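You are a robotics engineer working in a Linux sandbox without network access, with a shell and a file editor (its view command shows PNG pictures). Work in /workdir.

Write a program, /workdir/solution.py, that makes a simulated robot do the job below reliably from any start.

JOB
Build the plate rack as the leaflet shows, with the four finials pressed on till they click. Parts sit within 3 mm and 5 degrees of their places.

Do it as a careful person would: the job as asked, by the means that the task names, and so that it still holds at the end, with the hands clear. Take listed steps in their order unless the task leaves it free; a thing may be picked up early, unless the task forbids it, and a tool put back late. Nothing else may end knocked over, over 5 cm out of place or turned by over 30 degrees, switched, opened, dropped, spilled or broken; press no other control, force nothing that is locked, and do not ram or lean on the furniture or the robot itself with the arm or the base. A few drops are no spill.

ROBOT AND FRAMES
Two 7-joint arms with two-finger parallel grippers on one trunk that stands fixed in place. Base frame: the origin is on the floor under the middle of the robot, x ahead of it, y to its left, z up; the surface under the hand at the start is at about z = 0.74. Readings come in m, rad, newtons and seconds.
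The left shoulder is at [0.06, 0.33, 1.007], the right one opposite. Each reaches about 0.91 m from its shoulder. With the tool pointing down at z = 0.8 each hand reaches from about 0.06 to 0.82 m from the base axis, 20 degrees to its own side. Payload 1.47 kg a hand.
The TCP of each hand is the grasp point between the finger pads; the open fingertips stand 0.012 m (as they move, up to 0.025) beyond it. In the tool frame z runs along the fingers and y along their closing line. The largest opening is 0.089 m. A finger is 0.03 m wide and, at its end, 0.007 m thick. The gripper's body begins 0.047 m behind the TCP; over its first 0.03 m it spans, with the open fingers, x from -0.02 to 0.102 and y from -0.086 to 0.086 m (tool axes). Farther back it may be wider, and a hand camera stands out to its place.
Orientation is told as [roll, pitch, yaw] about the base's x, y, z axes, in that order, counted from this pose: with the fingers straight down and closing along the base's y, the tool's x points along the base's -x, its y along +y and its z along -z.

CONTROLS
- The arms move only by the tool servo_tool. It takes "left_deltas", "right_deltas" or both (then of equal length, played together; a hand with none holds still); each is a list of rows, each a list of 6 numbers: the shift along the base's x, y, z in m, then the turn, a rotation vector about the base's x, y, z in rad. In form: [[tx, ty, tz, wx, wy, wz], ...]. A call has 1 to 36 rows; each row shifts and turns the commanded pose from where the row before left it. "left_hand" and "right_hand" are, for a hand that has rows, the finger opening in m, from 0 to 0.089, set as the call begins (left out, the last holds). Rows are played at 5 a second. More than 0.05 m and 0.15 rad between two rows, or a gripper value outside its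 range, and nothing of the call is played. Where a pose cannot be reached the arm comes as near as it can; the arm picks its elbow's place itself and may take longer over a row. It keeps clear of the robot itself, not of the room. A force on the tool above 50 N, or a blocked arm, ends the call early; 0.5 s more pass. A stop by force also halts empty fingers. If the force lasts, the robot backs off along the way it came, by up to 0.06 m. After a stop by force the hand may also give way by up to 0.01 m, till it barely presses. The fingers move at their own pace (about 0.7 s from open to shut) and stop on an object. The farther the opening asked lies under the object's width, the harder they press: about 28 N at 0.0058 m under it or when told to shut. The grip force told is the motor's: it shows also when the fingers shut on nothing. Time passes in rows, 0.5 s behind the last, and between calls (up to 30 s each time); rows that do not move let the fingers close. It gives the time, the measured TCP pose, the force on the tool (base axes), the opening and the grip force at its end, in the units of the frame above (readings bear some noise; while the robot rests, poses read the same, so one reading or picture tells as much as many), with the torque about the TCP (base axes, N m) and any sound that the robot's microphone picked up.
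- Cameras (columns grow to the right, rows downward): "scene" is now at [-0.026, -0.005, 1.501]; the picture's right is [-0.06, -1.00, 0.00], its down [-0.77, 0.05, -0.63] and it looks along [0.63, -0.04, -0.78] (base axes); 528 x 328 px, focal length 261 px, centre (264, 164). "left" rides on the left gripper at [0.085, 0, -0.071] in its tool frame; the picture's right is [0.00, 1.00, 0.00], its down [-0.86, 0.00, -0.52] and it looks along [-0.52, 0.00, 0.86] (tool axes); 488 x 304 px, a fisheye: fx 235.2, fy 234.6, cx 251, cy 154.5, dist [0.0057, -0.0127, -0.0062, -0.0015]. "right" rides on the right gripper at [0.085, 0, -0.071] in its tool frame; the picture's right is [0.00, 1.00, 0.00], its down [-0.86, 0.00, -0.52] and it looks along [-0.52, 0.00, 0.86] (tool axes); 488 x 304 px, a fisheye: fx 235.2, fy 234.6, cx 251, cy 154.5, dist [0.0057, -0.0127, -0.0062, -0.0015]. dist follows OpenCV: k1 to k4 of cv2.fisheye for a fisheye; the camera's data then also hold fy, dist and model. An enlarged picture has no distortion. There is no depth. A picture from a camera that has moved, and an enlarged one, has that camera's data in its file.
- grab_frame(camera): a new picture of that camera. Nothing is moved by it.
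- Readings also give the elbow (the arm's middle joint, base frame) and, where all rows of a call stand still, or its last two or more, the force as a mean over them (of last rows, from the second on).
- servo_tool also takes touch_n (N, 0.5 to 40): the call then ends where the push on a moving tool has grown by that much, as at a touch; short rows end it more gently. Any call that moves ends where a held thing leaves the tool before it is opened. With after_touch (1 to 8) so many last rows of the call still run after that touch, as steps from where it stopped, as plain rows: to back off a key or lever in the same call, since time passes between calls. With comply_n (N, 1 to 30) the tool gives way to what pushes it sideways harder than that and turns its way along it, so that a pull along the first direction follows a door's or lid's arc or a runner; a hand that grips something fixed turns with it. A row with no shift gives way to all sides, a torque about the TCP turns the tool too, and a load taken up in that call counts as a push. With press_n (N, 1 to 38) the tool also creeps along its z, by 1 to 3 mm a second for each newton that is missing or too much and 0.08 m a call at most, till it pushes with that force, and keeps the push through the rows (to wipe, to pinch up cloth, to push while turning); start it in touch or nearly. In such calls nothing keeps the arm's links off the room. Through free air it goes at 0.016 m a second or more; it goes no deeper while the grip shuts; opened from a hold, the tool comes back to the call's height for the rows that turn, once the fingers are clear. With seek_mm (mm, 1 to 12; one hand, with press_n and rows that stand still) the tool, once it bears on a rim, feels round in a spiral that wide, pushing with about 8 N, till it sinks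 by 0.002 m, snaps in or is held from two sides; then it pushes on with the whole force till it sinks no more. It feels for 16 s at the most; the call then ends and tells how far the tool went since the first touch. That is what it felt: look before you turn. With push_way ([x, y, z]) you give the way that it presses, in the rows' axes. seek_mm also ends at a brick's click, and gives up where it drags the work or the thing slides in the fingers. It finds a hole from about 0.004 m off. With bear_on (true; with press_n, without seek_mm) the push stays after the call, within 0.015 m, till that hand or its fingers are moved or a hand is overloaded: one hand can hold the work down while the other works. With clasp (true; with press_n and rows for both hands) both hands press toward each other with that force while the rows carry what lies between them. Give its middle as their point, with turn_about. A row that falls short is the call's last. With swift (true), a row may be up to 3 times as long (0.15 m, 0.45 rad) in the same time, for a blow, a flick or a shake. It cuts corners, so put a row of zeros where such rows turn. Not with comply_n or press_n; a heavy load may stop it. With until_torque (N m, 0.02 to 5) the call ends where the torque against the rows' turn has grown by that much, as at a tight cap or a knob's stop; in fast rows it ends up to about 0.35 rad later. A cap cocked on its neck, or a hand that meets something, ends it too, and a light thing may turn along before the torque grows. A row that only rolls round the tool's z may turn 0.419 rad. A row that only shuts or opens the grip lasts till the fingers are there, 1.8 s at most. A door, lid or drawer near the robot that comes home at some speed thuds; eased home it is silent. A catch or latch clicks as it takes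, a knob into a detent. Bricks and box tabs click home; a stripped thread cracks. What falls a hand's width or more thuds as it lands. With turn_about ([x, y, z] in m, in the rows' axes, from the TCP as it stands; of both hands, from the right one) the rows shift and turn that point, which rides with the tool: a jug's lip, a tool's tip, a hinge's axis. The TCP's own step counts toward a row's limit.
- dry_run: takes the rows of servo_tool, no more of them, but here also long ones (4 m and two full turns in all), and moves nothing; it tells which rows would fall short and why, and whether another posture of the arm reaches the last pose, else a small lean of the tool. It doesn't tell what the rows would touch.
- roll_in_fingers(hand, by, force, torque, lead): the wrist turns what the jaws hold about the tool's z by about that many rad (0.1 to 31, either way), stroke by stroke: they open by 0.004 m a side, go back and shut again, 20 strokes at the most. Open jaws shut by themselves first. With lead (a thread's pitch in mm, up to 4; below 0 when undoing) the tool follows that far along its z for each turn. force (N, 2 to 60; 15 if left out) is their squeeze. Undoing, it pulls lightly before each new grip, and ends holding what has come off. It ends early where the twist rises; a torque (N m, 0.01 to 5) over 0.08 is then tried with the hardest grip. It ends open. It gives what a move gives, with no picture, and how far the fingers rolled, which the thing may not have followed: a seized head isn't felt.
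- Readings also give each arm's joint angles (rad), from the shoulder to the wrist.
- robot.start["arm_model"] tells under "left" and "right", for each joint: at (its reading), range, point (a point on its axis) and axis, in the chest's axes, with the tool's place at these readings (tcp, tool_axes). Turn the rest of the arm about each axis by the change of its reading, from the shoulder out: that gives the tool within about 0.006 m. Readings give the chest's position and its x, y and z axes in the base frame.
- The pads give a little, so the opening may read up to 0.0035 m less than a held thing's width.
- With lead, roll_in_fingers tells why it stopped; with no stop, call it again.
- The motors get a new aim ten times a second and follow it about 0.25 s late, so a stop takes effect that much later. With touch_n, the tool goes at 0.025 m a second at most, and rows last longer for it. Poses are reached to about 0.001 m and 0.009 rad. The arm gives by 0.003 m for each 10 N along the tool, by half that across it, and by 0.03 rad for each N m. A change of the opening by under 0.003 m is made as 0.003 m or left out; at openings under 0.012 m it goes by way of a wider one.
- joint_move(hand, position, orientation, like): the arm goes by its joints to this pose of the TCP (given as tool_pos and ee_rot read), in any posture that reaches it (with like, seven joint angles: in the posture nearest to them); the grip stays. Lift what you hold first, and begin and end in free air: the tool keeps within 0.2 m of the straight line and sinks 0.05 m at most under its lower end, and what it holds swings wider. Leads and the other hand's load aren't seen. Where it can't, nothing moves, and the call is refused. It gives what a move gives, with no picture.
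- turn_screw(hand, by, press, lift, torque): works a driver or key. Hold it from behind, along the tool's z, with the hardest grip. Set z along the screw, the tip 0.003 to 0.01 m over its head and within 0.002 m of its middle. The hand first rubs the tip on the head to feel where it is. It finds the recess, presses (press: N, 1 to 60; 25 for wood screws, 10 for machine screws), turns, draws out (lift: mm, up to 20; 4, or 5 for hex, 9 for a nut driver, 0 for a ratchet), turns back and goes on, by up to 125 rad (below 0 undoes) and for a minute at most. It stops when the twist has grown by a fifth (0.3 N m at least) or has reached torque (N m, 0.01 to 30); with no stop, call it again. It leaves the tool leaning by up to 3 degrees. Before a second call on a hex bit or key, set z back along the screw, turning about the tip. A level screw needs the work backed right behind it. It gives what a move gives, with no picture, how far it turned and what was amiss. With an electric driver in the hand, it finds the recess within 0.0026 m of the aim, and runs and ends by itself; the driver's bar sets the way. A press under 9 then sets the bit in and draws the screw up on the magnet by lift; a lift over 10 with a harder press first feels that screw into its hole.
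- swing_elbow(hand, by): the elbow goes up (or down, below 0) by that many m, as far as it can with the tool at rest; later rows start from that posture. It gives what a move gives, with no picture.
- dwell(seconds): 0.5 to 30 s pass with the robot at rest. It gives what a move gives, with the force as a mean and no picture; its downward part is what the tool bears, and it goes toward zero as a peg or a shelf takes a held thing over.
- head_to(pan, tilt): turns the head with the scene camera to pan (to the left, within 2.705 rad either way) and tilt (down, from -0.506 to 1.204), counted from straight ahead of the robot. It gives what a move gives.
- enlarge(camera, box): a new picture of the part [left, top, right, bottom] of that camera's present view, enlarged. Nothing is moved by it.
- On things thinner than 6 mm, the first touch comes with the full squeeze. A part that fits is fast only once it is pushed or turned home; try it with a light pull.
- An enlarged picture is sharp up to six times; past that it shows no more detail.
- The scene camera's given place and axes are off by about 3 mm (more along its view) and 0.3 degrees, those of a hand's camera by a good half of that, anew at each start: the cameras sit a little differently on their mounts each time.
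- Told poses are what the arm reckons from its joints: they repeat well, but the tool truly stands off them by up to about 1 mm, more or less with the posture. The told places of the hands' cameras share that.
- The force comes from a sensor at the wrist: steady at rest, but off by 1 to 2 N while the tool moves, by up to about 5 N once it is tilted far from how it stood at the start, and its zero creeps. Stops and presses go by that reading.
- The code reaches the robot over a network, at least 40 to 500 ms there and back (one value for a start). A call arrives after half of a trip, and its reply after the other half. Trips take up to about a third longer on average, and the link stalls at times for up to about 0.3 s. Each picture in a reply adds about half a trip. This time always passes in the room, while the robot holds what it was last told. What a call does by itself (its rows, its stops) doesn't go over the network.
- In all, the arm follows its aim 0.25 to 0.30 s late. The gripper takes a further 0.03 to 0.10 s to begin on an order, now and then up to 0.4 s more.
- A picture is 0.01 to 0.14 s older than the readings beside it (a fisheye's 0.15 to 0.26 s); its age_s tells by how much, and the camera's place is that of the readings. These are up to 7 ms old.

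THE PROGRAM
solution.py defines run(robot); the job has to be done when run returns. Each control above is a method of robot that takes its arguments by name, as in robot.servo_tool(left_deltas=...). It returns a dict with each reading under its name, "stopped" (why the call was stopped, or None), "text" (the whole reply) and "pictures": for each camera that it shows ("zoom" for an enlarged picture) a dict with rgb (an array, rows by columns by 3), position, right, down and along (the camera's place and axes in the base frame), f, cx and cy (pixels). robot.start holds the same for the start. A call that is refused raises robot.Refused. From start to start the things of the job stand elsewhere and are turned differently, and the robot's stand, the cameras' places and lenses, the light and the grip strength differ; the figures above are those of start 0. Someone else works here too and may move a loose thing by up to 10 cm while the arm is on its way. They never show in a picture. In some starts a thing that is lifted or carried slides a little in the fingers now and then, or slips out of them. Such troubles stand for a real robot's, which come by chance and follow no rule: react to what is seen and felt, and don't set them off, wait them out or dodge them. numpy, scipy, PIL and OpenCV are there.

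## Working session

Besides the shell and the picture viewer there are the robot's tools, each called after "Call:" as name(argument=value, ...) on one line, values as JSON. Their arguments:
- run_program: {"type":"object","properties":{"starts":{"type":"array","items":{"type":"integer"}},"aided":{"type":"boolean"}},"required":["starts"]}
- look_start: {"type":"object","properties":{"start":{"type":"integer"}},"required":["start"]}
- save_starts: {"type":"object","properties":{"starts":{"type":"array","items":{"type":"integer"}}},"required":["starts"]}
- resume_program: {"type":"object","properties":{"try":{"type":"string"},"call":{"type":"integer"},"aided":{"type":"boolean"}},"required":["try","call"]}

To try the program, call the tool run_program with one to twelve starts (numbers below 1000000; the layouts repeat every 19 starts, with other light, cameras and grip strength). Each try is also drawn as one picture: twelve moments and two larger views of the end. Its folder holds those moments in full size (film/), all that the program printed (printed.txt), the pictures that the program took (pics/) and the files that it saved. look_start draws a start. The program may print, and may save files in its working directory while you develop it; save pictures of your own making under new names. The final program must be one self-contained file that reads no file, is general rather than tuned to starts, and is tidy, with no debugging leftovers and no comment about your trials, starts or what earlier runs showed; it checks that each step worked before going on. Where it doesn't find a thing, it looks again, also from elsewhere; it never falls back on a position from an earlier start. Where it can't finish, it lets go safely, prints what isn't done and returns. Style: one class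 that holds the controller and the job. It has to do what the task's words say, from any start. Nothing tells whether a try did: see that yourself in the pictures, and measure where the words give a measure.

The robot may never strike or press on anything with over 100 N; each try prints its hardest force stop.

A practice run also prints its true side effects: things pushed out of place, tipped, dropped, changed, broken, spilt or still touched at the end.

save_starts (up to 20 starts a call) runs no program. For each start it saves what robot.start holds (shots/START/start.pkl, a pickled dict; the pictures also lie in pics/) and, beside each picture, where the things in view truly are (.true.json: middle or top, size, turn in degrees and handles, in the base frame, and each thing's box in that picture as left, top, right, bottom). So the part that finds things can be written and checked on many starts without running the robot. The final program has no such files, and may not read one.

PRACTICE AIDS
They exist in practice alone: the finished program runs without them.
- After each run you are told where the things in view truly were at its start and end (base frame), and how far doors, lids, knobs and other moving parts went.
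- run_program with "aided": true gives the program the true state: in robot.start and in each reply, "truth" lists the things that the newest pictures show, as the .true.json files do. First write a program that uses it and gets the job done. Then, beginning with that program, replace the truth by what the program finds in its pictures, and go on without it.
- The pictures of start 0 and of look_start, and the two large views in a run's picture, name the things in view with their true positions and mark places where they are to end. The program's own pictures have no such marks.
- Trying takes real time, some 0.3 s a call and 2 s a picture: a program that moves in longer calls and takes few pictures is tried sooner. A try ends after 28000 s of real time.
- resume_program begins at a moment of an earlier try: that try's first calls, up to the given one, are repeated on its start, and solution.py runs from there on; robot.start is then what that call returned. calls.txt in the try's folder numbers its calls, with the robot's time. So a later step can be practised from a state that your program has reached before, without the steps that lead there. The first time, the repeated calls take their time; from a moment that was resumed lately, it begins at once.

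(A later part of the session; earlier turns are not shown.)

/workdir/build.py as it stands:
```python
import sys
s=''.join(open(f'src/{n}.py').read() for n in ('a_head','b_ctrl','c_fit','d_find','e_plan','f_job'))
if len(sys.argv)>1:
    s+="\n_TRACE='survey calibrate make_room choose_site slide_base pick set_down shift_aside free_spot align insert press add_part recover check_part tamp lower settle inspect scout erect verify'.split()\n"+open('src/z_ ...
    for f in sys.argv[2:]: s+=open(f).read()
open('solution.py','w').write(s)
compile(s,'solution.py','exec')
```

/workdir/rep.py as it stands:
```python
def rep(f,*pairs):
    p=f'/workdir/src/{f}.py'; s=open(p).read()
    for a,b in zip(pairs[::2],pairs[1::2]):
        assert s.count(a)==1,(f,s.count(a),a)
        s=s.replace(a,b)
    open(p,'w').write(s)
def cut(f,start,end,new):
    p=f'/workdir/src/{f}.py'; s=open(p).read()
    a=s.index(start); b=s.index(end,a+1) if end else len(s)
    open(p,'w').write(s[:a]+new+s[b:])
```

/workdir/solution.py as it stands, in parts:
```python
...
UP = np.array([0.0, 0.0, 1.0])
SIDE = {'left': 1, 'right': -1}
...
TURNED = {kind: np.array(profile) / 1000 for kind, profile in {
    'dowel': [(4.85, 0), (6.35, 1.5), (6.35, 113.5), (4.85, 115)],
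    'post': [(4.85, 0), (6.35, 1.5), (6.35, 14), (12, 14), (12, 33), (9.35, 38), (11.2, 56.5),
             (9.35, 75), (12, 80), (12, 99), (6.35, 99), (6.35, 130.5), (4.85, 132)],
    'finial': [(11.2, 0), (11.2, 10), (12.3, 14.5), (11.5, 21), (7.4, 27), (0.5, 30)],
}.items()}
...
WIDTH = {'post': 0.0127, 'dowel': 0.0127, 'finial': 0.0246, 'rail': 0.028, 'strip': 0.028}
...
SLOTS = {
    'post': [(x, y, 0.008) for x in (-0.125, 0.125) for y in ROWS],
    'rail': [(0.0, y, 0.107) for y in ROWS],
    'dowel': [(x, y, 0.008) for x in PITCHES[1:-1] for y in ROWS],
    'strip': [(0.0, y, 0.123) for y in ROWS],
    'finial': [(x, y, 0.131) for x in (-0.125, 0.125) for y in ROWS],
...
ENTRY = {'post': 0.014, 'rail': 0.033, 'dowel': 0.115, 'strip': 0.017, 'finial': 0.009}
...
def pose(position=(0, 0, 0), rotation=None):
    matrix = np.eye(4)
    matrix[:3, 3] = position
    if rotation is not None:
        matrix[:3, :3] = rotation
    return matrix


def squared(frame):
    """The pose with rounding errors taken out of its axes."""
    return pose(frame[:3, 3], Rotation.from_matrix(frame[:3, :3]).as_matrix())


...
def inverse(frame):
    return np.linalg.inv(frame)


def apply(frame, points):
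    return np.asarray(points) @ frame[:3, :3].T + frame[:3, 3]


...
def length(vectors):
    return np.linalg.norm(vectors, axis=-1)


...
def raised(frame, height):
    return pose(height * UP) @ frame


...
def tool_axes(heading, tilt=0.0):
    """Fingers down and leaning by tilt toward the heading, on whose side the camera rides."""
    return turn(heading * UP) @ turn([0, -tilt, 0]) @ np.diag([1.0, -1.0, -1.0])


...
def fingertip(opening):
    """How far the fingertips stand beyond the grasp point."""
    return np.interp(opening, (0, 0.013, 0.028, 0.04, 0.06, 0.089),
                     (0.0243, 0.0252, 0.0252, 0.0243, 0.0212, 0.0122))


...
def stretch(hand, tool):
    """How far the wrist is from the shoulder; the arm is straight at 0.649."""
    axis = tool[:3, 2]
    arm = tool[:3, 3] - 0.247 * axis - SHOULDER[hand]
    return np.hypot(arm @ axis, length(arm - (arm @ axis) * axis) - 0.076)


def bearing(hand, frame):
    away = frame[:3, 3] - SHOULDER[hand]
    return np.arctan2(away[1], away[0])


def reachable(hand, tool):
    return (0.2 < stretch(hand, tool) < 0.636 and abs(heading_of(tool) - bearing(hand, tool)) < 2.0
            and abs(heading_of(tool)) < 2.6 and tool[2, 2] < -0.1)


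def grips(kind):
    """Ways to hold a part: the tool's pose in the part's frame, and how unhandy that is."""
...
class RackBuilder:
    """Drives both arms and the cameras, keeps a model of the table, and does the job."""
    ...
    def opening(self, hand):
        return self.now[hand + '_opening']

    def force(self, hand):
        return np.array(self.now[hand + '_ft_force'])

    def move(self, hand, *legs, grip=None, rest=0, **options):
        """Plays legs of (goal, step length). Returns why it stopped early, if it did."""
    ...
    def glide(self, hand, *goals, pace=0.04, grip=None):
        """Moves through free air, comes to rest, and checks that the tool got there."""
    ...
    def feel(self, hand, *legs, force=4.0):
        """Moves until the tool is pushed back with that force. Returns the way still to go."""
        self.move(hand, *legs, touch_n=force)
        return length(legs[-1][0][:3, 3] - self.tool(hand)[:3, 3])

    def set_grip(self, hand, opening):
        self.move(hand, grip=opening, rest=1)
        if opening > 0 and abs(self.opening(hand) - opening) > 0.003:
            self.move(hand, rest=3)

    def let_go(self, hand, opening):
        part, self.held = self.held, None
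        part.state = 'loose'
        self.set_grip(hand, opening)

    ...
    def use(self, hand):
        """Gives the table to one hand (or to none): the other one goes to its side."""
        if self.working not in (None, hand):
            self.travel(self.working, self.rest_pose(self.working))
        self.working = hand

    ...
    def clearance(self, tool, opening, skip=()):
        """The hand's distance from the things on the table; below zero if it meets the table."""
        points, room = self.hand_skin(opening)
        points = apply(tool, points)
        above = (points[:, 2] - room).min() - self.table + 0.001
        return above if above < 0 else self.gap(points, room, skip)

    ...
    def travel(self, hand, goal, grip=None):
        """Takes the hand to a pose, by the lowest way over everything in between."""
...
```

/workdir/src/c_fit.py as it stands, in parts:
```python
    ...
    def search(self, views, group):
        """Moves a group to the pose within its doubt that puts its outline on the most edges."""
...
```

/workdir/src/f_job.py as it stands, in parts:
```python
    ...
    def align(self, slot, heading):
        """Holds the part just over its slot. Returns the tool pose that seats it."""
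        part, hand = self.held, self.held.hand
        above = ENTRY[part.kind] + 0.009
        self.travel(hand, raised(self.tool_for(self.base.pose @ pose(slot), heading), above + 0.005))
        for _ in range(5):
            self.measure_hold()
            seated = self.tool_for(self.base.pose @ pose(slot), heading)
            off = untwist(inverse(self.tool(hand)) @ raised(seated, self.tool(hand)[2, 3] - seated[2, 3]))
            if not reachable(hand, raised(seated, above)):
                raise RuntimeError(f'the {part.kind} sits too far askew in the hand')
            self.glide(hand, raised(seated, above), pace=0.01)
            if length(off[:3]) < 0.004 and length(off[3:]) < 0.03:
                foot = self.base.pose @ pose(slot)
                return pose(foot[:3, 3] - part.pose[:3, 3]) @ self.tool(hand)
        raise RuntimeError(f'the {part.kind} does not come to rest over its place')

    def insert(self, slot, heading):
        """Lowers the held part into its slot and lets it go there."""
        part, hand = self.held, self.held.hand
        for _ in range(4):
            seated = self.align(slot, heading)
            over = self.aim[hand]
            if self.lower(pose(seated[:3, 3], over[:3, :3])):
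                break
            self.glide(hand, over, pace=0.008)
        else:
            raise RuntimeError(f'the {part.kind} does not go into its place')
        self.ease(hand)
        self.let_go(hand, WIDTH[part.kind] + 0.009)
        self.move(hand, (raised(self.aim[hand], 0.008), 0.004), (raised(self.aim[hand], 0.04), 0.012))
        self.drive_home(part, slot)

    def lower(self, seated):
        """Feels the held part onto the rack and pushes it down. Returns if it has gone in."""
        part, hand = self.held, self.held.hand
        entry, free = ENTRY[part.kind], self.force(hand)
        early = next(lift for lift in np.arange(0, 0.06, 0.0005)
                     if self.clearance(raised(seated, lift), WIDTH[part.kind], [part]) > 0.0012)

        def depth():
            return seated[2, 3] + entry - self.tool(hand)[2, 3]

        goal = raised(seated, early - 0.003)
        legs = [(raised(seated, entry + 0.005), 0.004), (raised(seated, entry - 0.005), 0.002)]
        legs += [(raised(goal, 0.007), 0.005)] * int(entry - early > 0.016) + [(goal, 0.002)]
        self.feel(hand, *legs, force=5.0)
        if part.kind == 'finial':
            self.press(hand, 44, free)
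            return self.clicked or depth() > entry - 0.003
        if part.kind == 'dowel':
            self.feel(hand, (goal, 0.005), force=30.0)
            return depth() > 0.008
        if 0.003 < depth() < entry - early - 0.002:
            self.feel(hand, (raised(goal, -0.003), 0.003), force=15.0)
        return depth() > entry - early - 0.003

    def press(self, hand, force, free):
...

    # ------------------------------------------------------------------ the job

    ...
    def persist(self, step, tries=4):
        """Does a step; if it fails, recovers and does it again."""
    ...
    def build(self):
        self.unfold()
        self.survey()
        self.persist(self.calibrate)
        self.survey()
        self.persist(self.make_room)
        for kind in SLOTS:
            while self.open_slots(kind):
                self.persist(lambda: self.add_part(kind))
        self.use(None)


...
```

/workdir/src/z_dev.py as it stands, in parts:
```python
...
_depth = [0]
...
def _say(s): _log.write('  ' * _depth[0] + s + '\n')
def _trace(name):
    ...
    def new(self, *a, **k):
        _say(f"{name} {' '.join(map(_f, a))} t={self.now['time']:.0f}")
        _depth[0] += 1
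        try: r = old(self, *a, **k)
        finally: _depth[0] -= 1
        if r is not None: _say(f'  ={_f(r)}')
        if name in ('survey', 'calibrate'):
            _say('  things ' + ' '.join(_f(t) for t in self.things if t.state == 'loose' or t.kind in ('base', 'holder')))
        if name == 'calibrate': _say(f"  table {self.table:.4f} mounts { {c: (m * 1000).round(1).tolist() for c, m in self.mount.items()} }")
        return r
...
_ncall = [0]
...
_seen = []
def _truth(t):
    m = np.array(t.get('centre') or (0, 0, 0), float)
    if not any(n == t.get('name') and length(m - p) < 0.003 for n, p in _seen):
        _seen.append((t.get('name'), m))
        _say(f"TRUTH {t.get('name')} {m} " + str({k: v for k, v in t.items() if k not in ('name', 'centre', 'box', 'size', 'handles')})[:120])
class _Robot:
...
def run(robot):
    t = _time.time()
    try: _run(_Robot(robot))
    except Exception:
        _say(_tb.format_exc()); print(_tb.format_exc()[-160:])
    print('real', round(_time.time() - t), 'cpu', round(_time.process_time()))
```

Call:
run_program(starts=[8,20,22,25,33,37], aided=true)

```text
start 8: the program ran to its end; ended at 630 s after 357 calls; force stops 0; side effects: pr dowel1 is still touched; pr dowel7 is still touched; picture: runs/014_start8/film.png
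truly, at the start (base frame, m): plate rack base middle [0.634, 0.025, 0.751], turned -96.0 degrees; corner post middle [0.603, 0.369, 0.818], turned -90.0 degrees; corner post middle [0.603, 0.323, 0.818], turned -90.0 degrees; corner post middle [0.603, 0.277, 0.818], turned -90.0 degrees; corner post middle [0.603, 0.231, 0.818], turned -90.0 degrees; dowel middle [0.555, 0.369, 0.804], turned -90.0 degrees; dowel middle [0.555, 0.323, 0.804], turned -90.0 degrees; dowel middle [0.555, 0.277, 0.804], turned -90.0 degrees; dowel middle [0.555, 0.231, 0.804], turned -90.0 degrees; dowel middle [0.507, 0.369, 0.804], turned -90.0 degrees; dowel middle [0.507, 0.323, 0.804], turned -90.0 degrees; dowel middle [0.507, 0.277, 0.804], turned -90.0 degrees; dowel middle [0.507, 0.231, 0.804], turned -90.0 degrees; drilled top rail middle [0.584, -0.216, 0.76], turned -6.0 degrees; walnut cap strip middle [0.612, -0.335, 0.756], turned 3.0 degrees; drilled top rail middle [0.615, -0.281, 0.76], turned 0.0 degrees
truly, at the end (base frame, m): plate rack base middle [0.635, 0.025, 0.751], turned -96.0 degrees; corner post middle [0.603, 0.153, 0.815], turned -113.0 degrees; corner post middle [0.577, -0.096, 0.815], turned -130.0 degrees; corner post middle [0.697, 0.144, 0.814], turned -101.0 degrees; corner post middle [0.672, -0.105, 0.814], turned -115.0 degrees; dowel middle [0.583, 0.006, 0.928], turned -128.0 degrees; dowel middle [0.59, 0.003, 0.85], turned -121.0 degrees; dowel middle [0.582, -0.046, 0.806], turned -115.0 degrees; dowel middle [0.694, 0.093, 0.805], turned -99.0 degrees; dowel middle [0.69, 0.043, 0.805], turned -120.0 degrees; dowel middle [0.684, -0.007, 0.806], turned -117.0 degrees; dowel middle [0.233, -0.551, 0.985], turned -174.0 degrees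; dowel middle [0.176, -0.567, 0.926], turned -174.0 degrees; drilled top rail middle [0.594, 0.028, 0.856], turned 84.0 degrees; walnut cap strip middle [0.612, -0.335, 0.756], turned 3.0 degrees; drilled top rail middle [0.251, -0.537, 0.964], turned 28.0 degrees
Trouble: the right hand did not reach its place.
Trouble: the left hand did not reach its place.
Trouble: there is no free way for the left hand.
Trouble: a dowel is not where it was seen.
Trouble: the dowel in the hand and the rack cannot be made out.
hold
    raise RuntimeError(f'the {part.kind} in the hand and the rack cannot be made out')
RuntimeError: the dowel in the hand and the rack cannot be made out

real 1011 cpu 46

start 20: the program ran to its end; ended at 553 s after 275 calls; force stops 0; side effects: pr dowel7 is still touched; picture: runs/014_start20/film.png
truly, at the start (base frame, m): plate rack base middle [0.724, 0.144, 0.751], turned 93.0 degrees; corner post middle [0.703, 0.519, 0.818], turned -90.0 degrees; corner post middle [0.703, 0.473, 0.818], turned -90.0 degrees; corner post middle [0.703, 0.427, 0.818], turned -90.0 degrees; corner post middle [0.703, 0.381, 0.818], turned -90.0 degrees; dowel middle [0.655, 0.519, 0.804], turned -90.0 degrees; dowel middle [0.655, 0.473, 0.804], turned -90.0 degrees; dowel middle [0.655, 0.427, 0.804], turned -90.0 degrees; dowel middle [0.655, 0.381, 0.804], turned -90.0 degrees; dowel middle [0.607, 0.519, 0.804], turned -90.0 degrees; dowel middle [0.607, 0.473, 0.804], turned -90.0 degrees; dowel middle [0.607, 0.427, 0.804], turned -90.0 degrees; dowel middle [0.607, 0.381, 0.804], turned -90.0 degrees; drilled top rail middle [0.737, -0.091, 0.76], turned -170.0 degrees; walnut cap strip middle [0.751, -0.186, 0.756],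 turned 4.0 degrees; drilled top rail middle [0.646, -0.311, 0.748], turned 174.0 degrees
truly, at the end (base frame, m): plate rack base middle [0.547, 0.132, 0.751], turned 93.0 degrees; corner post middle [0.49, 0.254, 0.814], turned -116.0 degrees; corner post middle [0.504, 0.005, 0.814], turned -139.0 degrees; corner post middle [0.59, 0.26, 0.814], turned -106.0 degrees; corner post middle [0.604, 0.01, 0.814], turned -125.0 degrees; dowel middle [0.655, 0.519, 0.804], turned -90.0 degrees; dowel middle [0.655, 0.473, 0.804], turned -90.0 degrees; dowel middle [0.655, 0.427, 0.804], turned -90.0 degrees; dowel middle [0.655, 0.381, 0.804], turned -90.0 degrees; dowel middle [0.607, 0.519, 0.804], turned -90.0 degrees; dowel middle [0.607, 0.473, 0.804], turned -90.0 degrees; dowel middle [0.601, 0.06, 0.935], turned -128.0 degrees; dowel middle [0.603, 0.058, 0.819], turned -125.0 degrees; drilled top rail middle [0.497, 0.129, 0.855], turned -87.0 degrees; walnut cap strip middle [0.751, -0.186, 0.756], turned 4.0 degrees; drilled top rail middle [0.598, 0.135, 0.855], turned -87.0 degrees
Trouble: a rail slipped out of the fingers.
Trouble: the dowel does not go down.
Trouble: the left hand did not reach its place.
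Trouble: the left hand did not reach its place.
Trouble: the left hand did not reach its place.
  File "solution.py", line 457, in glide
    raise RuntimeError(f'the {hand} hand did not reach its place')
RuntimeError: the left hand did not reach its place

real 653 cpu 44

start 22: the program ran to its end; ended at 421 s after 237 calls; force stops 1, the hardest at 61 N; side effects: pr dowel6 is still touched; picture: runs/014_start22/film.png
truly, at the start (base frame, m): plate rack base middle [0.591, -0.078, 0.751], turned 90.0 degrees; corner post middle [0.603, 0.319, 0.818], turned -90.0 degrees; corner post middle [0.603, 0.273, 0.818], turned -90.0 degrees; corner post middle [0.603, 0.227, 0.818], turned -90.0 degrees; corner post middle [0.603, 0.181, 0.818], turned -90.0 degrees; dowel middle [0.555, 0.319, 0.804], turned -90.0 degrees; dowel middle [0.555, 0.273, 0.804], turned -90.0 degrees; dowel middle [0.555, 0.227, 0.804], turned -90.0 degrees; dowel middle [0.555, 0.181, 0.804], turned -90.0 degrees; dowel middle [0.507, 0.319, 0.804], turned -90.0 degrees; dowel middle [0.507, 0.273, 0.804], turned -90.0 degrees; dowel middle [0.507, 0.227, 0.804], turned -90.0 degrees; dowel middle [0.507, 0.181, 0.804], turned -90.0 degrees; drilled top rail middle [0.615, -0.273, 0.76], turned 0.0 degrees; walnut cap strip middle [0.576, -0.395, 0.756], turned 2.0 degrees; drilled top rail middle [0.615, -0.331, 0.76], turned 0.0 degrees
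truly, at the end (base frame, m): plate rack base middle [0.561, -0.015, 0.751], turned 98.0 degrees; corner post middle [0.494, 0.101, 0.814], turned -110.0 degrees; corner post middle [0.529, -0.146, 0.814], turned -125.0 degrees; corner post middle [0.587, 0.109, 0.815], turned -96.0 degrees; corner post middle [0.579, -0.059, 0.774], turned -143.0 degrees; dowel middle [0.555, 0.319, 0.804], turned -90.0 degrees; dowel middle [0.555, 0.273, 0.804], turned -90.0 degrees; dowel middle [0.555, 0.227, 0.804], turned -90.0 degrees; dowel middle [0.556, 0.181, 0.804], turned -89.0 degrees; dowel middle [0.507, 0.319, 0.804], turned -90.0 degrees; dowel middle [0.604, 0.016, 0.934], turned -113.0 degrees; dowel middle [0.584, -0.043, 0.819], turned -125.0 degrees; dowel middle [0.615, -0.073, 0.808], turned -117.0 degrees; drilled top rail middle [0.511, -0.022, 0.855], turned 98.0 degrees; walnut cap strip middle [0.576, -0.395, 0.756], turned 2.0 degrees; drilled top rail middle [0.581, -0.02, 0.838], turned 90.0 degrees
Trouble: the right arm was stopped: stopped in row 6 (right hand): the force on the tool passed its limit at 61 N (the readings are from after the stop); the commanded pose is now the measured one.
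Trouble: the dowel in the hand and the rack cannot be made out.
Trouble: the dowel in the hand and the rack cannot be made out.
Trouble: the dowel in the hand and the rack cannot be made out.
hold
    raise RuntimeError(f'the {part.kind} in the hand and the rack cannot be made out')
RuntimeError: the dowel in the hand and the rack cannot be made out

real 548 cpu 54

start 25: the program ran to its end; ended at 802 s after 399 calls; force stops 0; side effects: pr dowel8 on the floor; pr rail1 on the floor; picture: runs/014_start25/film.png
truly, at the start (base frame, m): plate rack base middle [0.705, 0.132, 0.751], turned -92.0 degrees; corner post middle [0.603, 0.469, 0.818], turned -90.0 degrees; corner post middle [0.603, 0.423, 0.818], turned -90.0 degrees; corner post middle [0.603, 0.377, 0.818], turned -90.0 degrees; corner post middle [0.603, 0.331, 0.818], turned -90.0 degrees; dowel middle [0.555, 0.469, 0.804], turned -90.0 degrees; dowel middle [0.555, 0.423, 0.804], turned -90.0 degrees; dowel middle [0.555, 0.377, 0.804], turned -90.0 degrees; dowel middle [0.555, 0.331, 0.804], turned -90.0 degrees; dowel middle [0.507, 0.469, 0.804], turned -90.0 degrees; dowel middle [0.507, 0.423, 0.804], turned -90.0 degrees; dowel middle [0.507, 0.377, 0.804], turned -90.0 degrees; dowel middle [0.507, 0.331, 0.804], turned -90.0 degrees; drilled top rail middle [0.552, -0.143, 0.76], turned 173.0 degrees; walnut cap strip middle [0.615, -0.239, 0.756], turned 0.0 degrees; drilled top rail middle [0.588, -0.375, 0.748], turned -15.0 degrees
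truly, at the end (base frame, m): plate rack base middle [0.599, 0.15, 0.751], turned -99.0 degrees; corner post middle [0.569, 0.282, 0.814], turned -130.0 degrees; corner post middle [0.531, 0.035, 0.814], turned -153.0 degrees; corner post middle [0.667, 0.267, 0.814], turned -113.0 degrees; corner post middle [0.629, 0.019, 0.814], turned -132.0 degrees; dowel middle [0.555, 0.469, 0.804], turned -90.0 degrees; dowel middle [0.521, 0.42, 0.772], turned -88.0 degrees; dowel middle [0.538, 0.084, 0.851], turned -142.0 degrees; dowel middle [0.661, 0.216, 0.806], turned -114.0 degrees; dowel middle [0.654, 0.167, 0.805], turned -135.0 degrees; dowel middle [0.648, 0.116, 0.805], turned -134.0 degrees; dowel middle [0.641, 0.066, 0.805], turned -133.0 degrees; dowel middle [-0.29, 0.714, 0.016], turned -143.0 degrees; drilled top rail middle [-0.205, 0.729, 0.014], turned 39.0 degrees; walnut cap strip middle [0.615, -0.239, 0.756], turned 0.0 degrees; drilled top rail middle [0.549, 0.158, 0.855], turned 81.0 degrees
Trouble: the left hand did not reach its place.
Trouble: the dowel in the hand and the rack cannot be made out.
Trouble: the fingers did not close on a dowel.
Trouble: the fingers did not close on a dowel.
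Trouble: the fingers did not close on a dowel.
File "solution.py", line 1325, in pick
    raise RuntimeError(f'the fingers did not close on a {part.kind}')
RuntimeError: the fingers did not close on a dowel

real 993 cpu 58

start 33: the program ran to its end; ended at 507 s after 274 calls; force stops 0; side effects: pr dowel6 is still touched; picture: runs/014_start33/film.png
truly, at the start (base frame, m): plate rack base middle [0.729, -0.037, 0.751], turned 78.0 degrees; corner post middle [0.653, 0.369, 0.818], turned -90.0 degrees; corner post middle [0.653, 0.323, 0.818], turned -90.0 degrees; corner post middle [0.653, 0.277, 0.818], turned -90.0 degrees; corner post middle [0.653, 0.231, 0.818], turned -90.0 degrees; dowel middle [0.605, 0.369, 0.804], turned -90.0 degrees; dowel middle [0.605, 0.323, 0.804], turned -90.0 degrees; dowel middle [0.605, 0.277, 0.804], turned -90.0 degrees; dowel middle [0.605, 0.231, 0.804], turned -90.0 degrees; dowel middle [0.557, 0.369, 0.804], turned -90.0 degrees; dowel middle [0.557, 0.323, 0.804], turned -90.0 degrees; dowel middle [0.557, 0.277, 0.804], turned -90.0 degrees; dowel middle [0.557, 0.231, 0.804], turned -90.0 degrees; drilled top rail middle [0.665, -0.223, 0.76], turned 0.0 degrees; walnut cap strip middle [0.667, -0.339, 0.756], turned 4.0 degrees; drilled top rail middle [0.665, -0.281, 0.76], turned 0.0 degrees
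truly, at the end (base frame, m): plate rack base middle [0.609, -0.022, 0.751], turned 77.0 degrees; corner post middle [0.588, 0.112, 0.814], turned -116.0 degrees; corner post middle [0.532, -0.132, 0.814], turned -133.0 degrees; corner post middle [0.686, 0.088, 0.814], turned -104.0 degrees; corner post middle [0.63, -0.155, 0.814], turned -120.0 degrees; dowel middle [0.605, 0.369, 0.804], turned -90.0 degrees; dowel middle [0.605, 0.323, 0.804], turned -90.0 degrees; dowel middle [0.605, 0.277, 0.804], turned -90.0 degrees; dowel middle [0.605, 0.231, 0.804], turned -90.0 degrees; dowel middle [0.557, 0.369, 0.804], turned -90.0 degrees; dowel middle [0.652, -0.058, 0.935], turned -119.0 degrees; dowel middle [0.655, -0.056, 0.819], turned -114.0 degrees; dowel middle [0.64, -0.107, 0.806], turned -117.0 degrees; drilled top rail middle [0.56, -0.01, 0.855], turned 77.0 degrees; walnut cap strip middle [0.667, -0.339, 0.756], turned 4.0 degrees; drilled top rail middle [0.657, -0.034, 0.855], turned 77.0 degrees
Trouble: the dowel does not go down.
Trouble: the left hand did not reach its place.
Trouble: the left hand did not reach its place.
Trouble: the left hand did not reach its place.
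  File "solution.py", line 457, in glide
    raise RuntimeError(f'the {hand} hand did not reach its place')
RuntimeError: the left hand did not reach its place

real 650 cpu 44

start 37: the program ran to its end; ended at 731 s after 412 calls; force stops 0; side effects: pr dowel8 on the floor; pr rail2 on the floor; picture: runs/014_start37/film.png
truly, at the start (base frame, m): plate rack base middle [0.75, 0.108, 0.751], turned -73.0 degrees; corner post middle [0.703, 0.469, 0.818], turned -90.0 degrees; corner post middle [0.703, 0.423, 0.818], turned -90.0 degrees; corner post middle [0.703, 0.377, 0.818], turned -90.0 degrees; corner post middle [0.703, 0.331, 0.818], turned -90.0 degrees; dowel middle [0.655, 0.469, 0.804], turned -90.0 degrees; dowel middle [0.655, 0.423, 0.804], turned -90.0 degrees; dowel middle [0.655, 0.377, 0.804], turned -90.0 degrees; dowel middle [0.655, 0.331, 0.804], turned -90.0 degrees; dowel middle [0.607, 0.469, 0.804], turned -90.0 degrees; dowel middle [0.607, 0.423, 0.804], turned -90.0 degrees; dowel middle [0.607, 0.377, 0.804], turned -90.0 degrees; dowel middle [0.607, 0.331, 0.804], turned -90.0 degrees; drilled top rail middle [0.661, -0.079, 0.754], turned 2.0 degrees; walnut cap strip middle [0.715, -0.239, 0.756], turned 0.0 degrees; drilled top rail middle [0.796, -0.18, 0.76], turned -6.0 degrees
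truly, at the end (base frame, m): plate rack base middle [0.53, 0.119, 0.751], turned -75.0 degrees; corner post middle [0.449, 0.226, 0.814], turned -117.0 degrees; corner post middle [0.515, -0.015, 0.814], turned -135.0 degrees; corner post middle [0.545, 0.253, 0.814], turned -104.0 degrees; corner post middle [0.611, 0.012, 0.814], turned -120.0 degrees; dowel middle [0.475, 0.129, 0.805], turned -127.0 degrees; dowel middle [0.488, 0.081, 0.806], turned -130.0 degrees; dowel middle [0.502, 0.033, 0.806], turned -135.0 degrees; dowel middle [0.56, 0.203, 0.805], turned -104.0 degrees; dowel middle [0.573, 0.155, 0.806], turned -123.0 degrees; dowel middle [0.587, 0.106, 0.805], turned -122.0 degrees; dowel middle [0.6, 0.059, 0.805], turned -121.0 degrees; dowel middle [0.092, 0.506, 0.013], turned 158.0 degrees; drilled top rail middle [0.482, 0.105, 0.855], turned 105.0 degrees; walnut cap strip middle [0.715, -0.239, 0.756], turned 0.0 degrees; drilled top rail middle [0.176, 0.512, 0.014], turned -27.0 degrees
Trouble: the left hand did not reach its place.
Trouble: no dowel is to be seen.
Trouble: no dowel is to be seen.
Trouble: no dowel is to be seen.
Trouble: no dowel is to be seen.
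        ~~~^^^^^^^^^^^^^^^
  File "solution.py", line 1513, in add_part
    raise RuntimeError(f'no {kind} is to be seen')
RuntimeError: no dowel is to be seen

real 943 cpu 52
```

```bash
cd /workdir && cat > pre.sh <<'E'
#!/bin/bash
# pre.sh run nth-recover lines : lines before the nth recover
f=runs/$1/trace.txt
n=$(grep -n "^recover" $f | sed -n ${2:-1}p | cut -d: -f1); [ -z "$n" ] && n=$(grep -n "^Traceback" $f | cut -d: -f1)
head -$n $f | grep -v "^ *fit  \|^ *=plan\|^ *=\[" | sed -E "s/^ +/ /; s/\{'yaw': //; s/'tilt': /t/; s/'foot_top_z'://; s/0\.([0-9]{3})[0-9]/.\1/g; s/ +/ /g" | tail -${3:-20} | cut -c1-${4:-130}
E
chmod +x pre.sh; echo "== 33"; ./pre.sh 014_start33 1 30; echo "== 37"; ./pre.sh 014_start37 1 16; echo == 22;  ./pre.sh 014_start22 1 22
```

```text
== 33
 #181 l n6 [.652 -.057 .946 h-33.2 t21.0] F[ 0.4 0.1 -0.8] o.021 
 tamp dowel@[.655 -.058 .775 y-117.1 l0.5] [.652 -.056 .747 y76.9 l0.0] t=361
 #182 l n4 [.659 -.061 .928 h-33.3 t11.6] F[ 0.2 -0.2 -0.6] o0.0 
 TRUTH corner post [0.691 0.088 0.815] -104.0, t4, [0.748, 0.881]}
 TRUTH corner post [ 0.634 -0.156 0.814] -121.0, t4, [0.748, 0.881]}
 TRUTH dowel [ 0.66 -0.057 0.82 ] -114.0, t4, [0.762, 0.878]}
 TRUTH dowel [ 0.645 -0.107 0.806] -117.0, t4, [0.748, 0.864]}
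 TRUTH drilled top rail [ 0.666 -0.035 0.855] 77.0, t5, [0.846, 0.865]}
 #183 l n17 T28.0 [.663 -.062 .904 h-33.4 t13.0] F[-0.5 2.2 25.9] o0.0 
 press left 46 [ 0.2 -0.2 -0.6] t=367
 #184 l n1 [.663 -.062 .904 h-33.4 t13.2] F[-1. 1.6 28.9] o0.0 
 #185 l n1 [.664 -.062 .904 h-33.4 t13.3] F[-1.1 1.8 31.9] o0.0 
 #186 l n1 [.664 -.061 .904 h-33.5 t13.5] F[-1.2 1.4 34.9] o0.0 
 #187 l n1 [.664 -.062 .904 h-33.5 t13.7] F[-1.2 1.5 37.8] o0.0 
 #188 l n1 [.665 -.062 .905 h-33.4 t13.9] F[-0.1 0. 1.7] o0.0 STOP 1 (left hand): the arm was blocked 
 #189 l n1 [.665 -.062 .905 h-33.4 t14.0] F[-0.1 0.2 4.8] o0.0 
 #190 l n1 [.665 -.062 .905 h-33.6 t14.2] F[-0.1 0.5 7.5] o0.0 
 #191 l n1 [.665 -.062 .905 h-33.6 t14.4] F[-0.3 0.2 10.6] o0.0 
 #192 l n1 [.666 -.062 .905 h-33.6 t14.5] F[-0.9 0.5 13.8] o0.0 
 #193 l n1 [.666 -.062 .905 h-33.6 t14.7] F[-1.3 1.1 16.9] o0.0 
 #194 l n1 [.666 -.062 .905 h-33.7 t14.9] F[-1.3 0.6 20.2] o0.0 
 TRUTH drilled top rail [ 0.669 -0.036 0.855] 77.0, t6, [0.846, 0.865]}
 #195 l n1 [.666 -.062 .904 h-33.7 t15.1] F[-1.5 0.5 23.3] o0.0 
 #196 l n1 [.666 -.062 .904 h-33.7 t15.2] F[-1.4 0.8 26.1] o0.0 
 TRUTH dowel [ 0.663 -0.057 0.82 ] -114.0, t5, [0.762, 0.878]}
 #197 l n1 [.667 -.062 .904 h-33.7 t15.4] F[-1.9 1.2 29.5] o0.0 
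 #198 l n6 [.666 -.062 .905 h-33.4 t13.9] F[0. 0.4 3.1] o0.0 
 TRUTH dowel [ 0.655 -0.055 0.819] -114.0, t6, [0.761, 0.878]}
 #199 l n4 [.659 -.061 .934 h-33.2 t11.3] F[ 0.1 0. -0.4] o0.0 
recover t=385
== 37
 lower [.596 .061 .881 h-26.6 t19.1] t=392
 TRUTH dowel [0.598 0.06 0.917] -117.0, t1, [0.859, 0.975]}
 #204 l n31 T5.0 [.597 .061 .991 h-26.7 t19.3] F[ 0.1 -0.1 0.6] o.012 STOP 11 (lefttouch 
 TRUTH dowel [0.603 0.058 0.906] -116.0, t6, [0.848, 0.964]}
 #205 l n21 T30.0 [.602 .059 .913 h-26.6 t20.5] F[-2.1 0.7 25.4] o.012 
 =bool
 #206 l n5 [.603 .059 .913 h-26.5 t19.1] F[-0.2 -0.3 0.3] o.012 
 #207 l n1 [.603 .059 .913 h-26.6 t18.9] F[-0.4 0.3 0.2] o.021 
 #208 l n6 [.603 .059 .953 h-26.6 t18.9] F[-0.1 0.3 0.1] o.021 
 tamp dowel@[.604 .057 .779 y-116.5 l0.4] [.598 .059 .747 y105.3 l0.0] t=405
 TRUTH dowel [0.598 0.059 0.906] -116.0, t3, [0.848, 0.964]}
 #209 l n5 [.602 .057 .949 h-26.7 t1.3] F[ 1.6 -1.4 20. ] o.012 
 TRUTH dowel [0.595 0.061 0.9 ] -115.0, t3, [0.842, 0.958]}
 #210 l n3 [.597 .060 .928 h-26.6 t0.4] F[ 1. -1.4 16.9] o.012 
 #211 l n3 [.597 .060 .928 h-26.6 t0.1] F[ 0.1 -0.5 14. ] o.012 
recover t=409
== 22
 #166 r n5 [.629 -.089 .938 h22.4 t0.9] F[ 1.3 0.6 16.7] o.012 
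 #167 r n3 [.627 -.091 .925 h22.9 t0.2] F[ 0.9 0.8 18.9] o.012 
 TRUTH dowel [ 0.627 -0.092 0.84 ] -123.0, t1, [0.782, 0.898]}
 #168 r n16 T28.0 [.628 -.091 .888 h22.8 t0.3] F[-3.4 -3. 34.4] o.012 
 #169 r n3 [.628 -.091 .888 h22.8 t0.1] F[-1.2 -0.8 18.9] o.012 
 TRUTH dowel [ 0.622 -0.097 0.856] -123.0, t2, [0.798, 0.914]}
 TRUTH dowel [ 0.624 -0.145 0.822] -122.0, t2, [0.764, 0.88]}
 TRUTH drilled top rail [ 0.623 -0.072 0.87 ] 90.0, t1, [0.861, 0.88]}
 #170 r n4 [.624 -.095 .904 h22.9 t0.9] F[ 0.2 -0.1 -0.2] o.012 
add_part dowel t=322
 pick dowel@[.505 .273 .746 y-89.9 l0.0] [.627 -.042 .748 y89.7 l0.0] .115 plan(right c=0.00 o=0.033 take=[.001 -.001 .132 h143.5 
 TRUTH plate rack base [ 0.561 -0.015 0.751] 98.0, t0, [0.74, 0.762]}
 TRUTH corner post [0.494 0.101 0.814] -110.0, t0, [0.748, 0.88]}
 TRUTH corner post [ 0.529 -0.146 0.814] -125.0, t0, [0.748, 0.88]}
 TRUTH corner post [0.592 0.102 0.815] -101.0, t14, [0.748, 0.883]}
 TRUTH corner post [ 0.579 -0.059 0.774] -143.0, t90, [0.757, 0.791]}
 TRUTH dowel [ 0.592 -0.055 0.819] -125.0, t12, [0.761, 0.877]}
 TRUTH dowel [ 0.615 -0.073 0.808] -117.0, t13, [0.75, 0.866]}
 TRUTH drilled top rail [ 0.511 -0.022 0.855] 98.0, t0, [0.847, 0.863]}
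 TRUTH drilled top rail [ 0.591 -0.033 0.84 ] 90.0, t15, [0.796, 0.884]}
 #171 r n12 [.581 .060 .934 h35.3 t8.9] F[-1.1 1.3 -2.1] o.038 STOP 6 (right hand): the force on the tool passed its limit at 61 N
recover t=324
```

```bash
cd /workdir && cat > /tmp/t.py <<'E'
import re,glob
for f in sorted(glob.glob('runs/014_*/trace.txt')):
    L=open(f).read().split('\n'); print(f[5:16],end=' ')
    for i,l in enumerate(L):
        if 'T30.0' in l:
            m=re.search(r'([lr]) n\d+ T30.0 \[(\S+) (\S+) (\S+) .*F\[(.*?)\]',l); F=m[5].split()
            tr=[x for x in L[max(i-4,0):i] if 'TRUTH dowel' in x]
            z=re.search(r"'tilt': (\d+), 'foot_top_z': \[\S+ (\S+)\]",tr[-1]) if tr else None
            print(f"{m[1]}F{float(F[2]):.0f}/{(float(z[2])-float(m[4])+0.0147)*1000:.0f}/t{z[1]}" if z else '?',end=' ')
    print()
E
python3 /tmp/t.py; grep -h "finger_force" runs/014_start37/printed.txt | head -2; echo == 20; ./pre.sh 014_start20 1 7; sed -n '/^recover/,$p' runs/014_start20/trace.txt | grep -m12 -E "TRUTH dr|fit  rail|things" | cut -c1-200
```

```text
014_start20 lF22/7/t6 
014_start22 rF13/-1/t4 rF20/37/t5 
014_start25 lF24/65/t5 lF-0/-1/t0 lF-0/1/t0 lF-0/-1/t0 lF0/-1/t0 lF19/62/t4 
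014_start33 rF11/-1/t2 lF16/5/t5 
014_start37 lF25/66/t6 lF0/-2/t0 lF3/-1/t0 lF0/-2/t0 lF0/-0/t1 lF18/12/t4 lF14/0/t5 lF19/23/t4 
014_start8/ rF13/-1/t2 rF29/31/t3 lF-0/-1/t0 lF0/-1/t0 lF1/109/t11 lF18/8/t5 lF18/15/t4 
== 20
 check_part right rail@[.741 -.089 .747 y10.2 l0.9] t=346
 fit ov027 rail q0.98 n260 d[ -3.8 -0.8 3.6 -10.1 1.6 -3.3]
 #162 r n1 [.692 -.099 .819 h10.0 t0.4] F[ 0.2 -0.3 0.2] o0.048 
 #163 r n11 T3.5 [.692 -.100 .779 h10.0 t0.4] F[ 0.2 -0.3 0.2] o0.048 
 #164 r n1 [.692 -.100 .778 h10.0 t0.4] F[ 0.2 -0.3 0.2] o.028 
 #165 r n5 [.692 -.099 .814 h10.0 t0.4] F[ 0.2 -0.2 -0.1] o0.0 STOP 5 (right hand): the held thing left the tool 
recover t=355
    fit  rail q1.00 n258 d[-1.4 -0.9  1.   3.5 -7.2 22.6]
    fit  rail q1.00 n258 d[ -0.5   3.5   0.7 693.5 -16.1  18.7]
    fit  rail q1.00 n258 d[  -1.1   -4.9    2.4 -687.2    1.    24.8]
    things base@[0.5474 0.1330 0.7392 y93.4 l0.0] holder@[0.6542 0.4506 0.7392 y-89.9 l0.0] strip@[0.7578 -0.1874 0.7463 y3.9 l0.8] strip@[0.7530 -0.2478 0.7475 y2.4 l0.5] finial@[0.3935 0.1196 0.7392
    TRUTH drilled top rail [ 0.737 -0.089  0.795] {'yaw': -170.0, 'tilt': 0, 'foot_top_z': [0.787, 0.803]}
      TRUTH drilled top rail [0.497 0.13  0.901] {'yaw': -87.0, 'tilt': 0, 'foot_top_z': [0.893, 0.91]}
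      TRUTH drilled top rail [0.497 0.129 0.896] {'yaw': -87.0, 'tilt': 0, 'foot_top_z': [0.888, 0.904]}
      TRUTH drilled top rail [0.497 0.13  0.855] {'yaw': -87.0, 'tilt': 0, 'foot_top_z': [0.847, 0.863]}
      TRUTH drilled top rail [0.6   0.136 0.855] {'yaw': -87.0, 'tilt': 2, 'foot_top_z': [0.846, 0.864]}
    things base@[0.5461 0.1322 0.7392 y93.2 l0.0] holder@[0.6543 0.4507 0.7392 y-89.9 l0.0] strip@[0.7601 -0.1880 0.7441 y4.0 l1.3] strip@[0.7533 -0.2479 0.7472 y2.4 l0.6] finial@[0.3934 0.1193 0.7392
    things base@[0.5460 0.1322 0.7392 y93.2 l0.0] holder@[0.6542 0.4508 0.7392 y-90.0 l0.0] strip@[0.7750 -0.1928 0.7300 y4.3 l16.7] strip@[0.7536 -0.2480 0.7469 y2.4 l0.6] finial@[0.3932 0.1190 0.739
```

```bash
cd /workdir
cat > /tmp/e4.py <<'E'
import sys; sys.path.insert(0,'/workdir')
from rep import *
cut('f_job',"    def insert(self","    # ------------------------------------------------------------------ the job",'''    def insert(self, slot, heading):
        """Lowers the held part into its slot and lets it go there."""
        part, hand = self.held, self.held.hand
        for _ in range(4):
            seated = self.align(slot, heading)
            over = self.aim[hand]
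            early = next(lift for lift in np.arange(0, 0.06, 0.0005)
                         if self.clearance(raised(seated, lift), WIDTH[part.kind], [part]) > 0.0012)
            if self.lower(seated, early):
                break
            self.glide(hand, over, pace=0.008)
        else:
            raise RuntimeError(f'the {part.kind} does not go into its place')
        self.let_go(hand, WIDTH[part.kind] + 0.009)
        part.state, part.slot = 'started', slot
        if part.kind == 'dowel':
            self.feed(part, raised(seated, early))
        else:
            self.move(hand, (raised(self.aim[hand], 0.008), 0.004), (raised(self.aim[hand], 0.04), 0.012))
        if part.kind == 'dowel' or (part.kind == 'finial' and not self.clicked):
            self.tamp(part)
        part.pose, part.state = self.base.pose @ pose(slot), 'built'

    def lower(self, seated, early):
        """Feels the held part onto the rack and pushes it down. Returns if it has gone in."""
        part, hand = self.held, self.held.hand
        entry, free = ENTRY[part.kind], self.force(hand)
        here = pose(seated[:3, 3] - self.tool(hand)[:3, 3]) @ self.aim[hand]

        def depth():
            return seated[2, 3] + entry - self.tool(hand)[2, 3]

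        legs = [(raised(here, entry + 0.005), 0.004), (raised(here, entry - 0.005), 0.002)]
        if part.kind in ('post', 'rail', 'strip'):
            legs += [(raised(here, early + 0.004), 0.005), (raised(here, early - 0.003), 0.002)]
        self.feel(hand, *legs, force=4.0)
        self.clicked = False
        if part.kind in ('dowel', 'finial') or 0.004 < depth() < entry - early - 0.002:
            self.push(hand, raised(seated, early), 22 if part.kind == 'dowel' else 16, free)
        self.ease(hand)
        return depth() > {'dowel': 0.008, 'finial': 0.002}.get(part.kind, entry - early - 0.003)

    def push(self, hand, goal, force, free):
        """Pushes straight down to a goal, till it clicks or needs more than that force."""
        sunk = 0.0
        for _ in range(24):
            tool, load = self.tool(hand), self.force(hand) - free
            left = tool[2, 3] - goal[2, 3]
            if left < 0.0008 or load[2] > force or self.clicked:
                return
            # The arm gives sideways under load; this keeps the fingertips on their line.
            wanted = pose(0.0003 * load * (1, 1, 0)) @ raised(goal, left)
            straight = wanted @ inverse(tool) @ self.aim[hand]
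            step = min(left + 0.0005, max(2 * sunk, 0.003), 0.03)
            self.move(hand, (squared(raised(straight, -step)), max(0.002, step / 6)),
                      **({'touch_n': 8.0} if step > 0.008 else {}))
            sunk = tool[2, 3] - self.tool(hand)[2, 3]

    def ease(self, hand):
        """Takes the push off the tool without moving it."""
        if length(self.tool(hand)[:3, 3] - self.aim[hand][:3, 3]) > 0.002:
            self.move(hand, (self.tool(hand), 0.004))

    def feed(self, dowel, lowest):
        """Feels for the top of a dowel that slid in the fingers, and pushes it on with new grips."""
        hand, release = dowel.hand, WIDTH['dowel'] + 0.009
        before = np.inf
        for _ in range(6):
            for lift in np.arange(0.015, 0.13, 0.012):
                self.move(hand, (raised(lowest, lift), 0.006), grip=release)
                self.set_grip(hand, 0.0)
                if self.opening(hand) < 0.004:
                    break
                self.set_grip(hand, release)
            dowel.pose = raised(self.base.pose @ pose(dowel.slot), lift + 0.004)
            if lift < 0.02 or lift >= before:
                return
            before = lift
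            self.set_grip(hand, release)
            self.move(hand, (raised(lowest, lift - 0.018), 0.006))
            self.set_grip(hand, 0.0)
            self.push(hand, lowest, 22, self.force(hand))
            self.ease(hand)
            self.set_grip(hand, release)

    def tamp(self, part):
        """Presses on a part's top with the shut fingers until it is down at its place."""
        place = self.base.pose @ pose(part.slot)
        top = apply(place, TURNED[part.kind][-1, 1] * UP)
        proud = max(part.pose[2, 3] - place[2, 3], 0.0)
        ways = sorted(itertools.product(SIDE, (0, 0.2, 0.35, 0.5, 0.65), (0, -0.6, 0.6)),
                      key=lambda way: way[1] + 0.6 * (way[0] != self.working))
        for hand, tilt, off in ways:
            axes = tool_axes(bearing(hand, place) + off, tilt)
            edge = -0.0135 if tilt and part.kind == 'dowel' else 0.0
            down = pose(top - axes @ (edge, 0, fingertip(0)), axes)
            over = raised(down, proud + 0.006)
            if (reachable(hand, over) and stretch(hand, over) < 0.615
                    and self.clearance(raised(down, 0.004), 0.0, [part]) > 0.002):
                break
        else:
            raise RuntimeError(f'no hand can press on the {part.kind}')
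        self.use(hand)
        self.travel(hand, over, grip=0.0)
        free, self.clicked = self.force(hand), False
        self.feel(hand, (down, 0.003), force=3.0)
        self.push(hand, raised(down, -0.002), 36 if part.kind == 'dowel' else 42, free)
        short = self.tool(hand)[2, 3] - down[2, 3]
        self.ease(hand)
        self.move(hand, (raised(down, 0.03 + short), 0.01))
        part.pose = raised(place, short)
        if short > 0.0025 and not (part.kind == 'finial' and self.clicked):
            raise RuntimeError(f'the {part.kind} does not go down')

''')
rep('f_job',"            self.glide(hand, raised(seated, above), pace=0.01)\n","            self.glide(hand, raised(seated, above), pace=0.01)\n",
"                return pose(foot[:3, 3] - part.pose[:3, 3]) @ self.tool(hand)","                return pose(foot[:3, 3] - part.pose[:3, 3] + self.tool(hand)[:3, 3], seated[:3, :3])")
rep('f_job',"        here = pose(seated[:3, 3] - self.tool(hand)[:3, 3]) @ self.aim[hand]\n","        here = seated\n")
s=open('/workdir/src/f_job.py').read().replace("        here = seated\n","").replace("raised(here,","raised(seated,")
open('/workdir/src/f_job.py','w').write(s)
s=open('/workdir/src/z_dev.py').read()
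s=s.replace("        _depth[0] += 1\n","""        if name in ('add_part', 'recover') and _depth[0] == 0:
            _pk.dump({k: v for k, v in self.__dict__.items() if k not in ('robot', 'skins')}, open(f'st{_ncall[0]:03d}.pkl', 'wb'))
        _depth[0] += 1
""")
s=s.replace("length(m - p) < 0.003 for n, p in _seen):\n        _seen.append((t.get('name'), m))","length(m - p) < 0.003 and abs(t['tilt'] - a) < 2 for n, p, a in _seen):\n        _seen.append((t.get('name'), m, t['tilt']))")
s=s.replace("""_say(f"TRUTH {t.get('name')} {m} " + str({k: v for k, v in t.items() if k not in ('name', 'centre', 'box', 'size', 'handles')})[:120])""","""_say(f"TRUTH {t['name'].split()[-1]} {m} y{t['yaw']:.0f} t{t['tilt']} {t['foot_top_z']}")""")
open('/workdir/src/z_dev.py','w').write(s)
E
python3 /tmp/e4.py && sed -i "s/ tamp lower / tamp feed /" build.py
cat > mkres.py <<'E'
# mkres.py state.pkl [code] : dev solution that resumes from a pickled controller state
import sys,base64,zlib,subprocess
subprocess.run(['python3','build.py','dev'],check=True)
b=base64.b64encode(zlib.compress(open(sys.argv[1],'rb').read())).decode()
code=sys.argv[2] if len(sys.argv)>2 else 'S.assemble()'
open('solution.py','a').write(f'''
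def _run(robot):
    import base64, zlib
    st = _pk.loads(zlib.decompress(base64.b64decode("{b}")))
    S = RackBuilder(SimpleNamespace(start=dict(st['now'], pictures=st['lens'])))
    S.__dict__.update(st); S.robot = robot
    {code}
''')
E
python3 - <<'E'
import sys; sys.path.insert(0,'/workdir')
from rep import *
rep('f_job',"        self.persist(self.make_room)\n        for kind in SLOTS:","        self.persist(self.make_room)\n        self.assemble()\n\n    def assemble(self):\n        for kind in SLOTS:")
E
python3 build.py dev; grep -m1 "mounts" runs/014_start37/trace.txt; grep -A3 -m1 "add_part dowel" runs/014_start37/trace.txt | cut -c1-200; grep -B3 -m1 "add_part dowel" runs/014_start37/trace.txt | cut -c1-200;  grep "things" runs/014_start37/trace.txt | sed -n 3,4p | cut -c1-700
```

```text
  table 0.7393 mounts {'scene': [1.2, 1.4, -4.2, -2.7, 3.4, -1.1], 'left': [1.2, 0.5, 0.7, -0.4, 0.4, 0.1], 'right': [0.3, -0.1, -1.4, -0.1, 0.2, 0.0]}
add_part dowel t=369
  pick dowel@[0.6087 0.3310 0.7453 y-90.1 l0.0] [0.5980 0.0601 0.7473 y105.4 l0.0] 0.1150 plan(left c=0.05 o=0.033 take=[0.0000 -0.0021 0.1321 h90.2 t20.1] h=-0.46) t=369
    #192 r n21  [0.2507 -0.5607 1.0496 h-28.6 t0.4] F[ 0.9 -0.1 -0.1] o0.0371  
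    #193 l n14  [0.6060 0.3297 0.9280 h0.4 t20.5] F[ 0.   0.4 -0.4] o0.0324  
    #189 r n1  [0.4902 0.0762 0.8744 h105.5 t0.4] F[ 0.4 -0.4  0.3] o0.0281  
    #190 r n1  [0.4902 0.0762 0.8743 h105.5 t0.4] F[0.8 0.1 0. ] o0.0371  
    #191 r n6  [0.4903 0.0763 0.9153 h105.5 t0.3] F[ 0.7 -0.2 -0.2] o0.0371  
add_part dowel t=369
  things base@[0.7535 0.1079 0.7393 y107.4 l0.0] holder@[0.6568 0.4000 0.7393 y-90.1 l0.0] rail@[0.7993 -0.1807 0.7469 y174.0 l2.2] rail@[0.6602 -0.0816 0.7465 y1.8 l27.1] strip@[0.7178 -0.2374 0.7474 y0.1 l1.9] strip@[0.6802 -0.3359 0.7469 y7.8 l2.6] finial@[0.6015 0.1116 0.7393 y0.0 l0.0] finial@[0.5859 0.2148 0.7393 y0.0 l0.0] finial@[0.5625 -0.0307 0.7393 y-0.0 l0.0] finial@[0.5003 0.1269 0.7393 y0.0 l0.0]
    things base@[0.5327 0.1191 0.7393 y105.3 l0.0] holder@[0.6569 0.4002 0.7393 y-90.1 l0.0] strip@[0.7196 -0.2383 0.7459 y0.1 l1.3] strip@[0.6820 -0.3369 0.7449 y8.0 l2.7] finial@[0.4870 0.3288 0.7393 y12.4 l0.0] finial@[0.4560 -0.0911 0.7393 y11.8 l0.0] finial@[0.3670 0.1481 0.7393 y-5.8 l0.0] finial@[0.3971 0.0890 0.7393 y0.0 l0.0]
```

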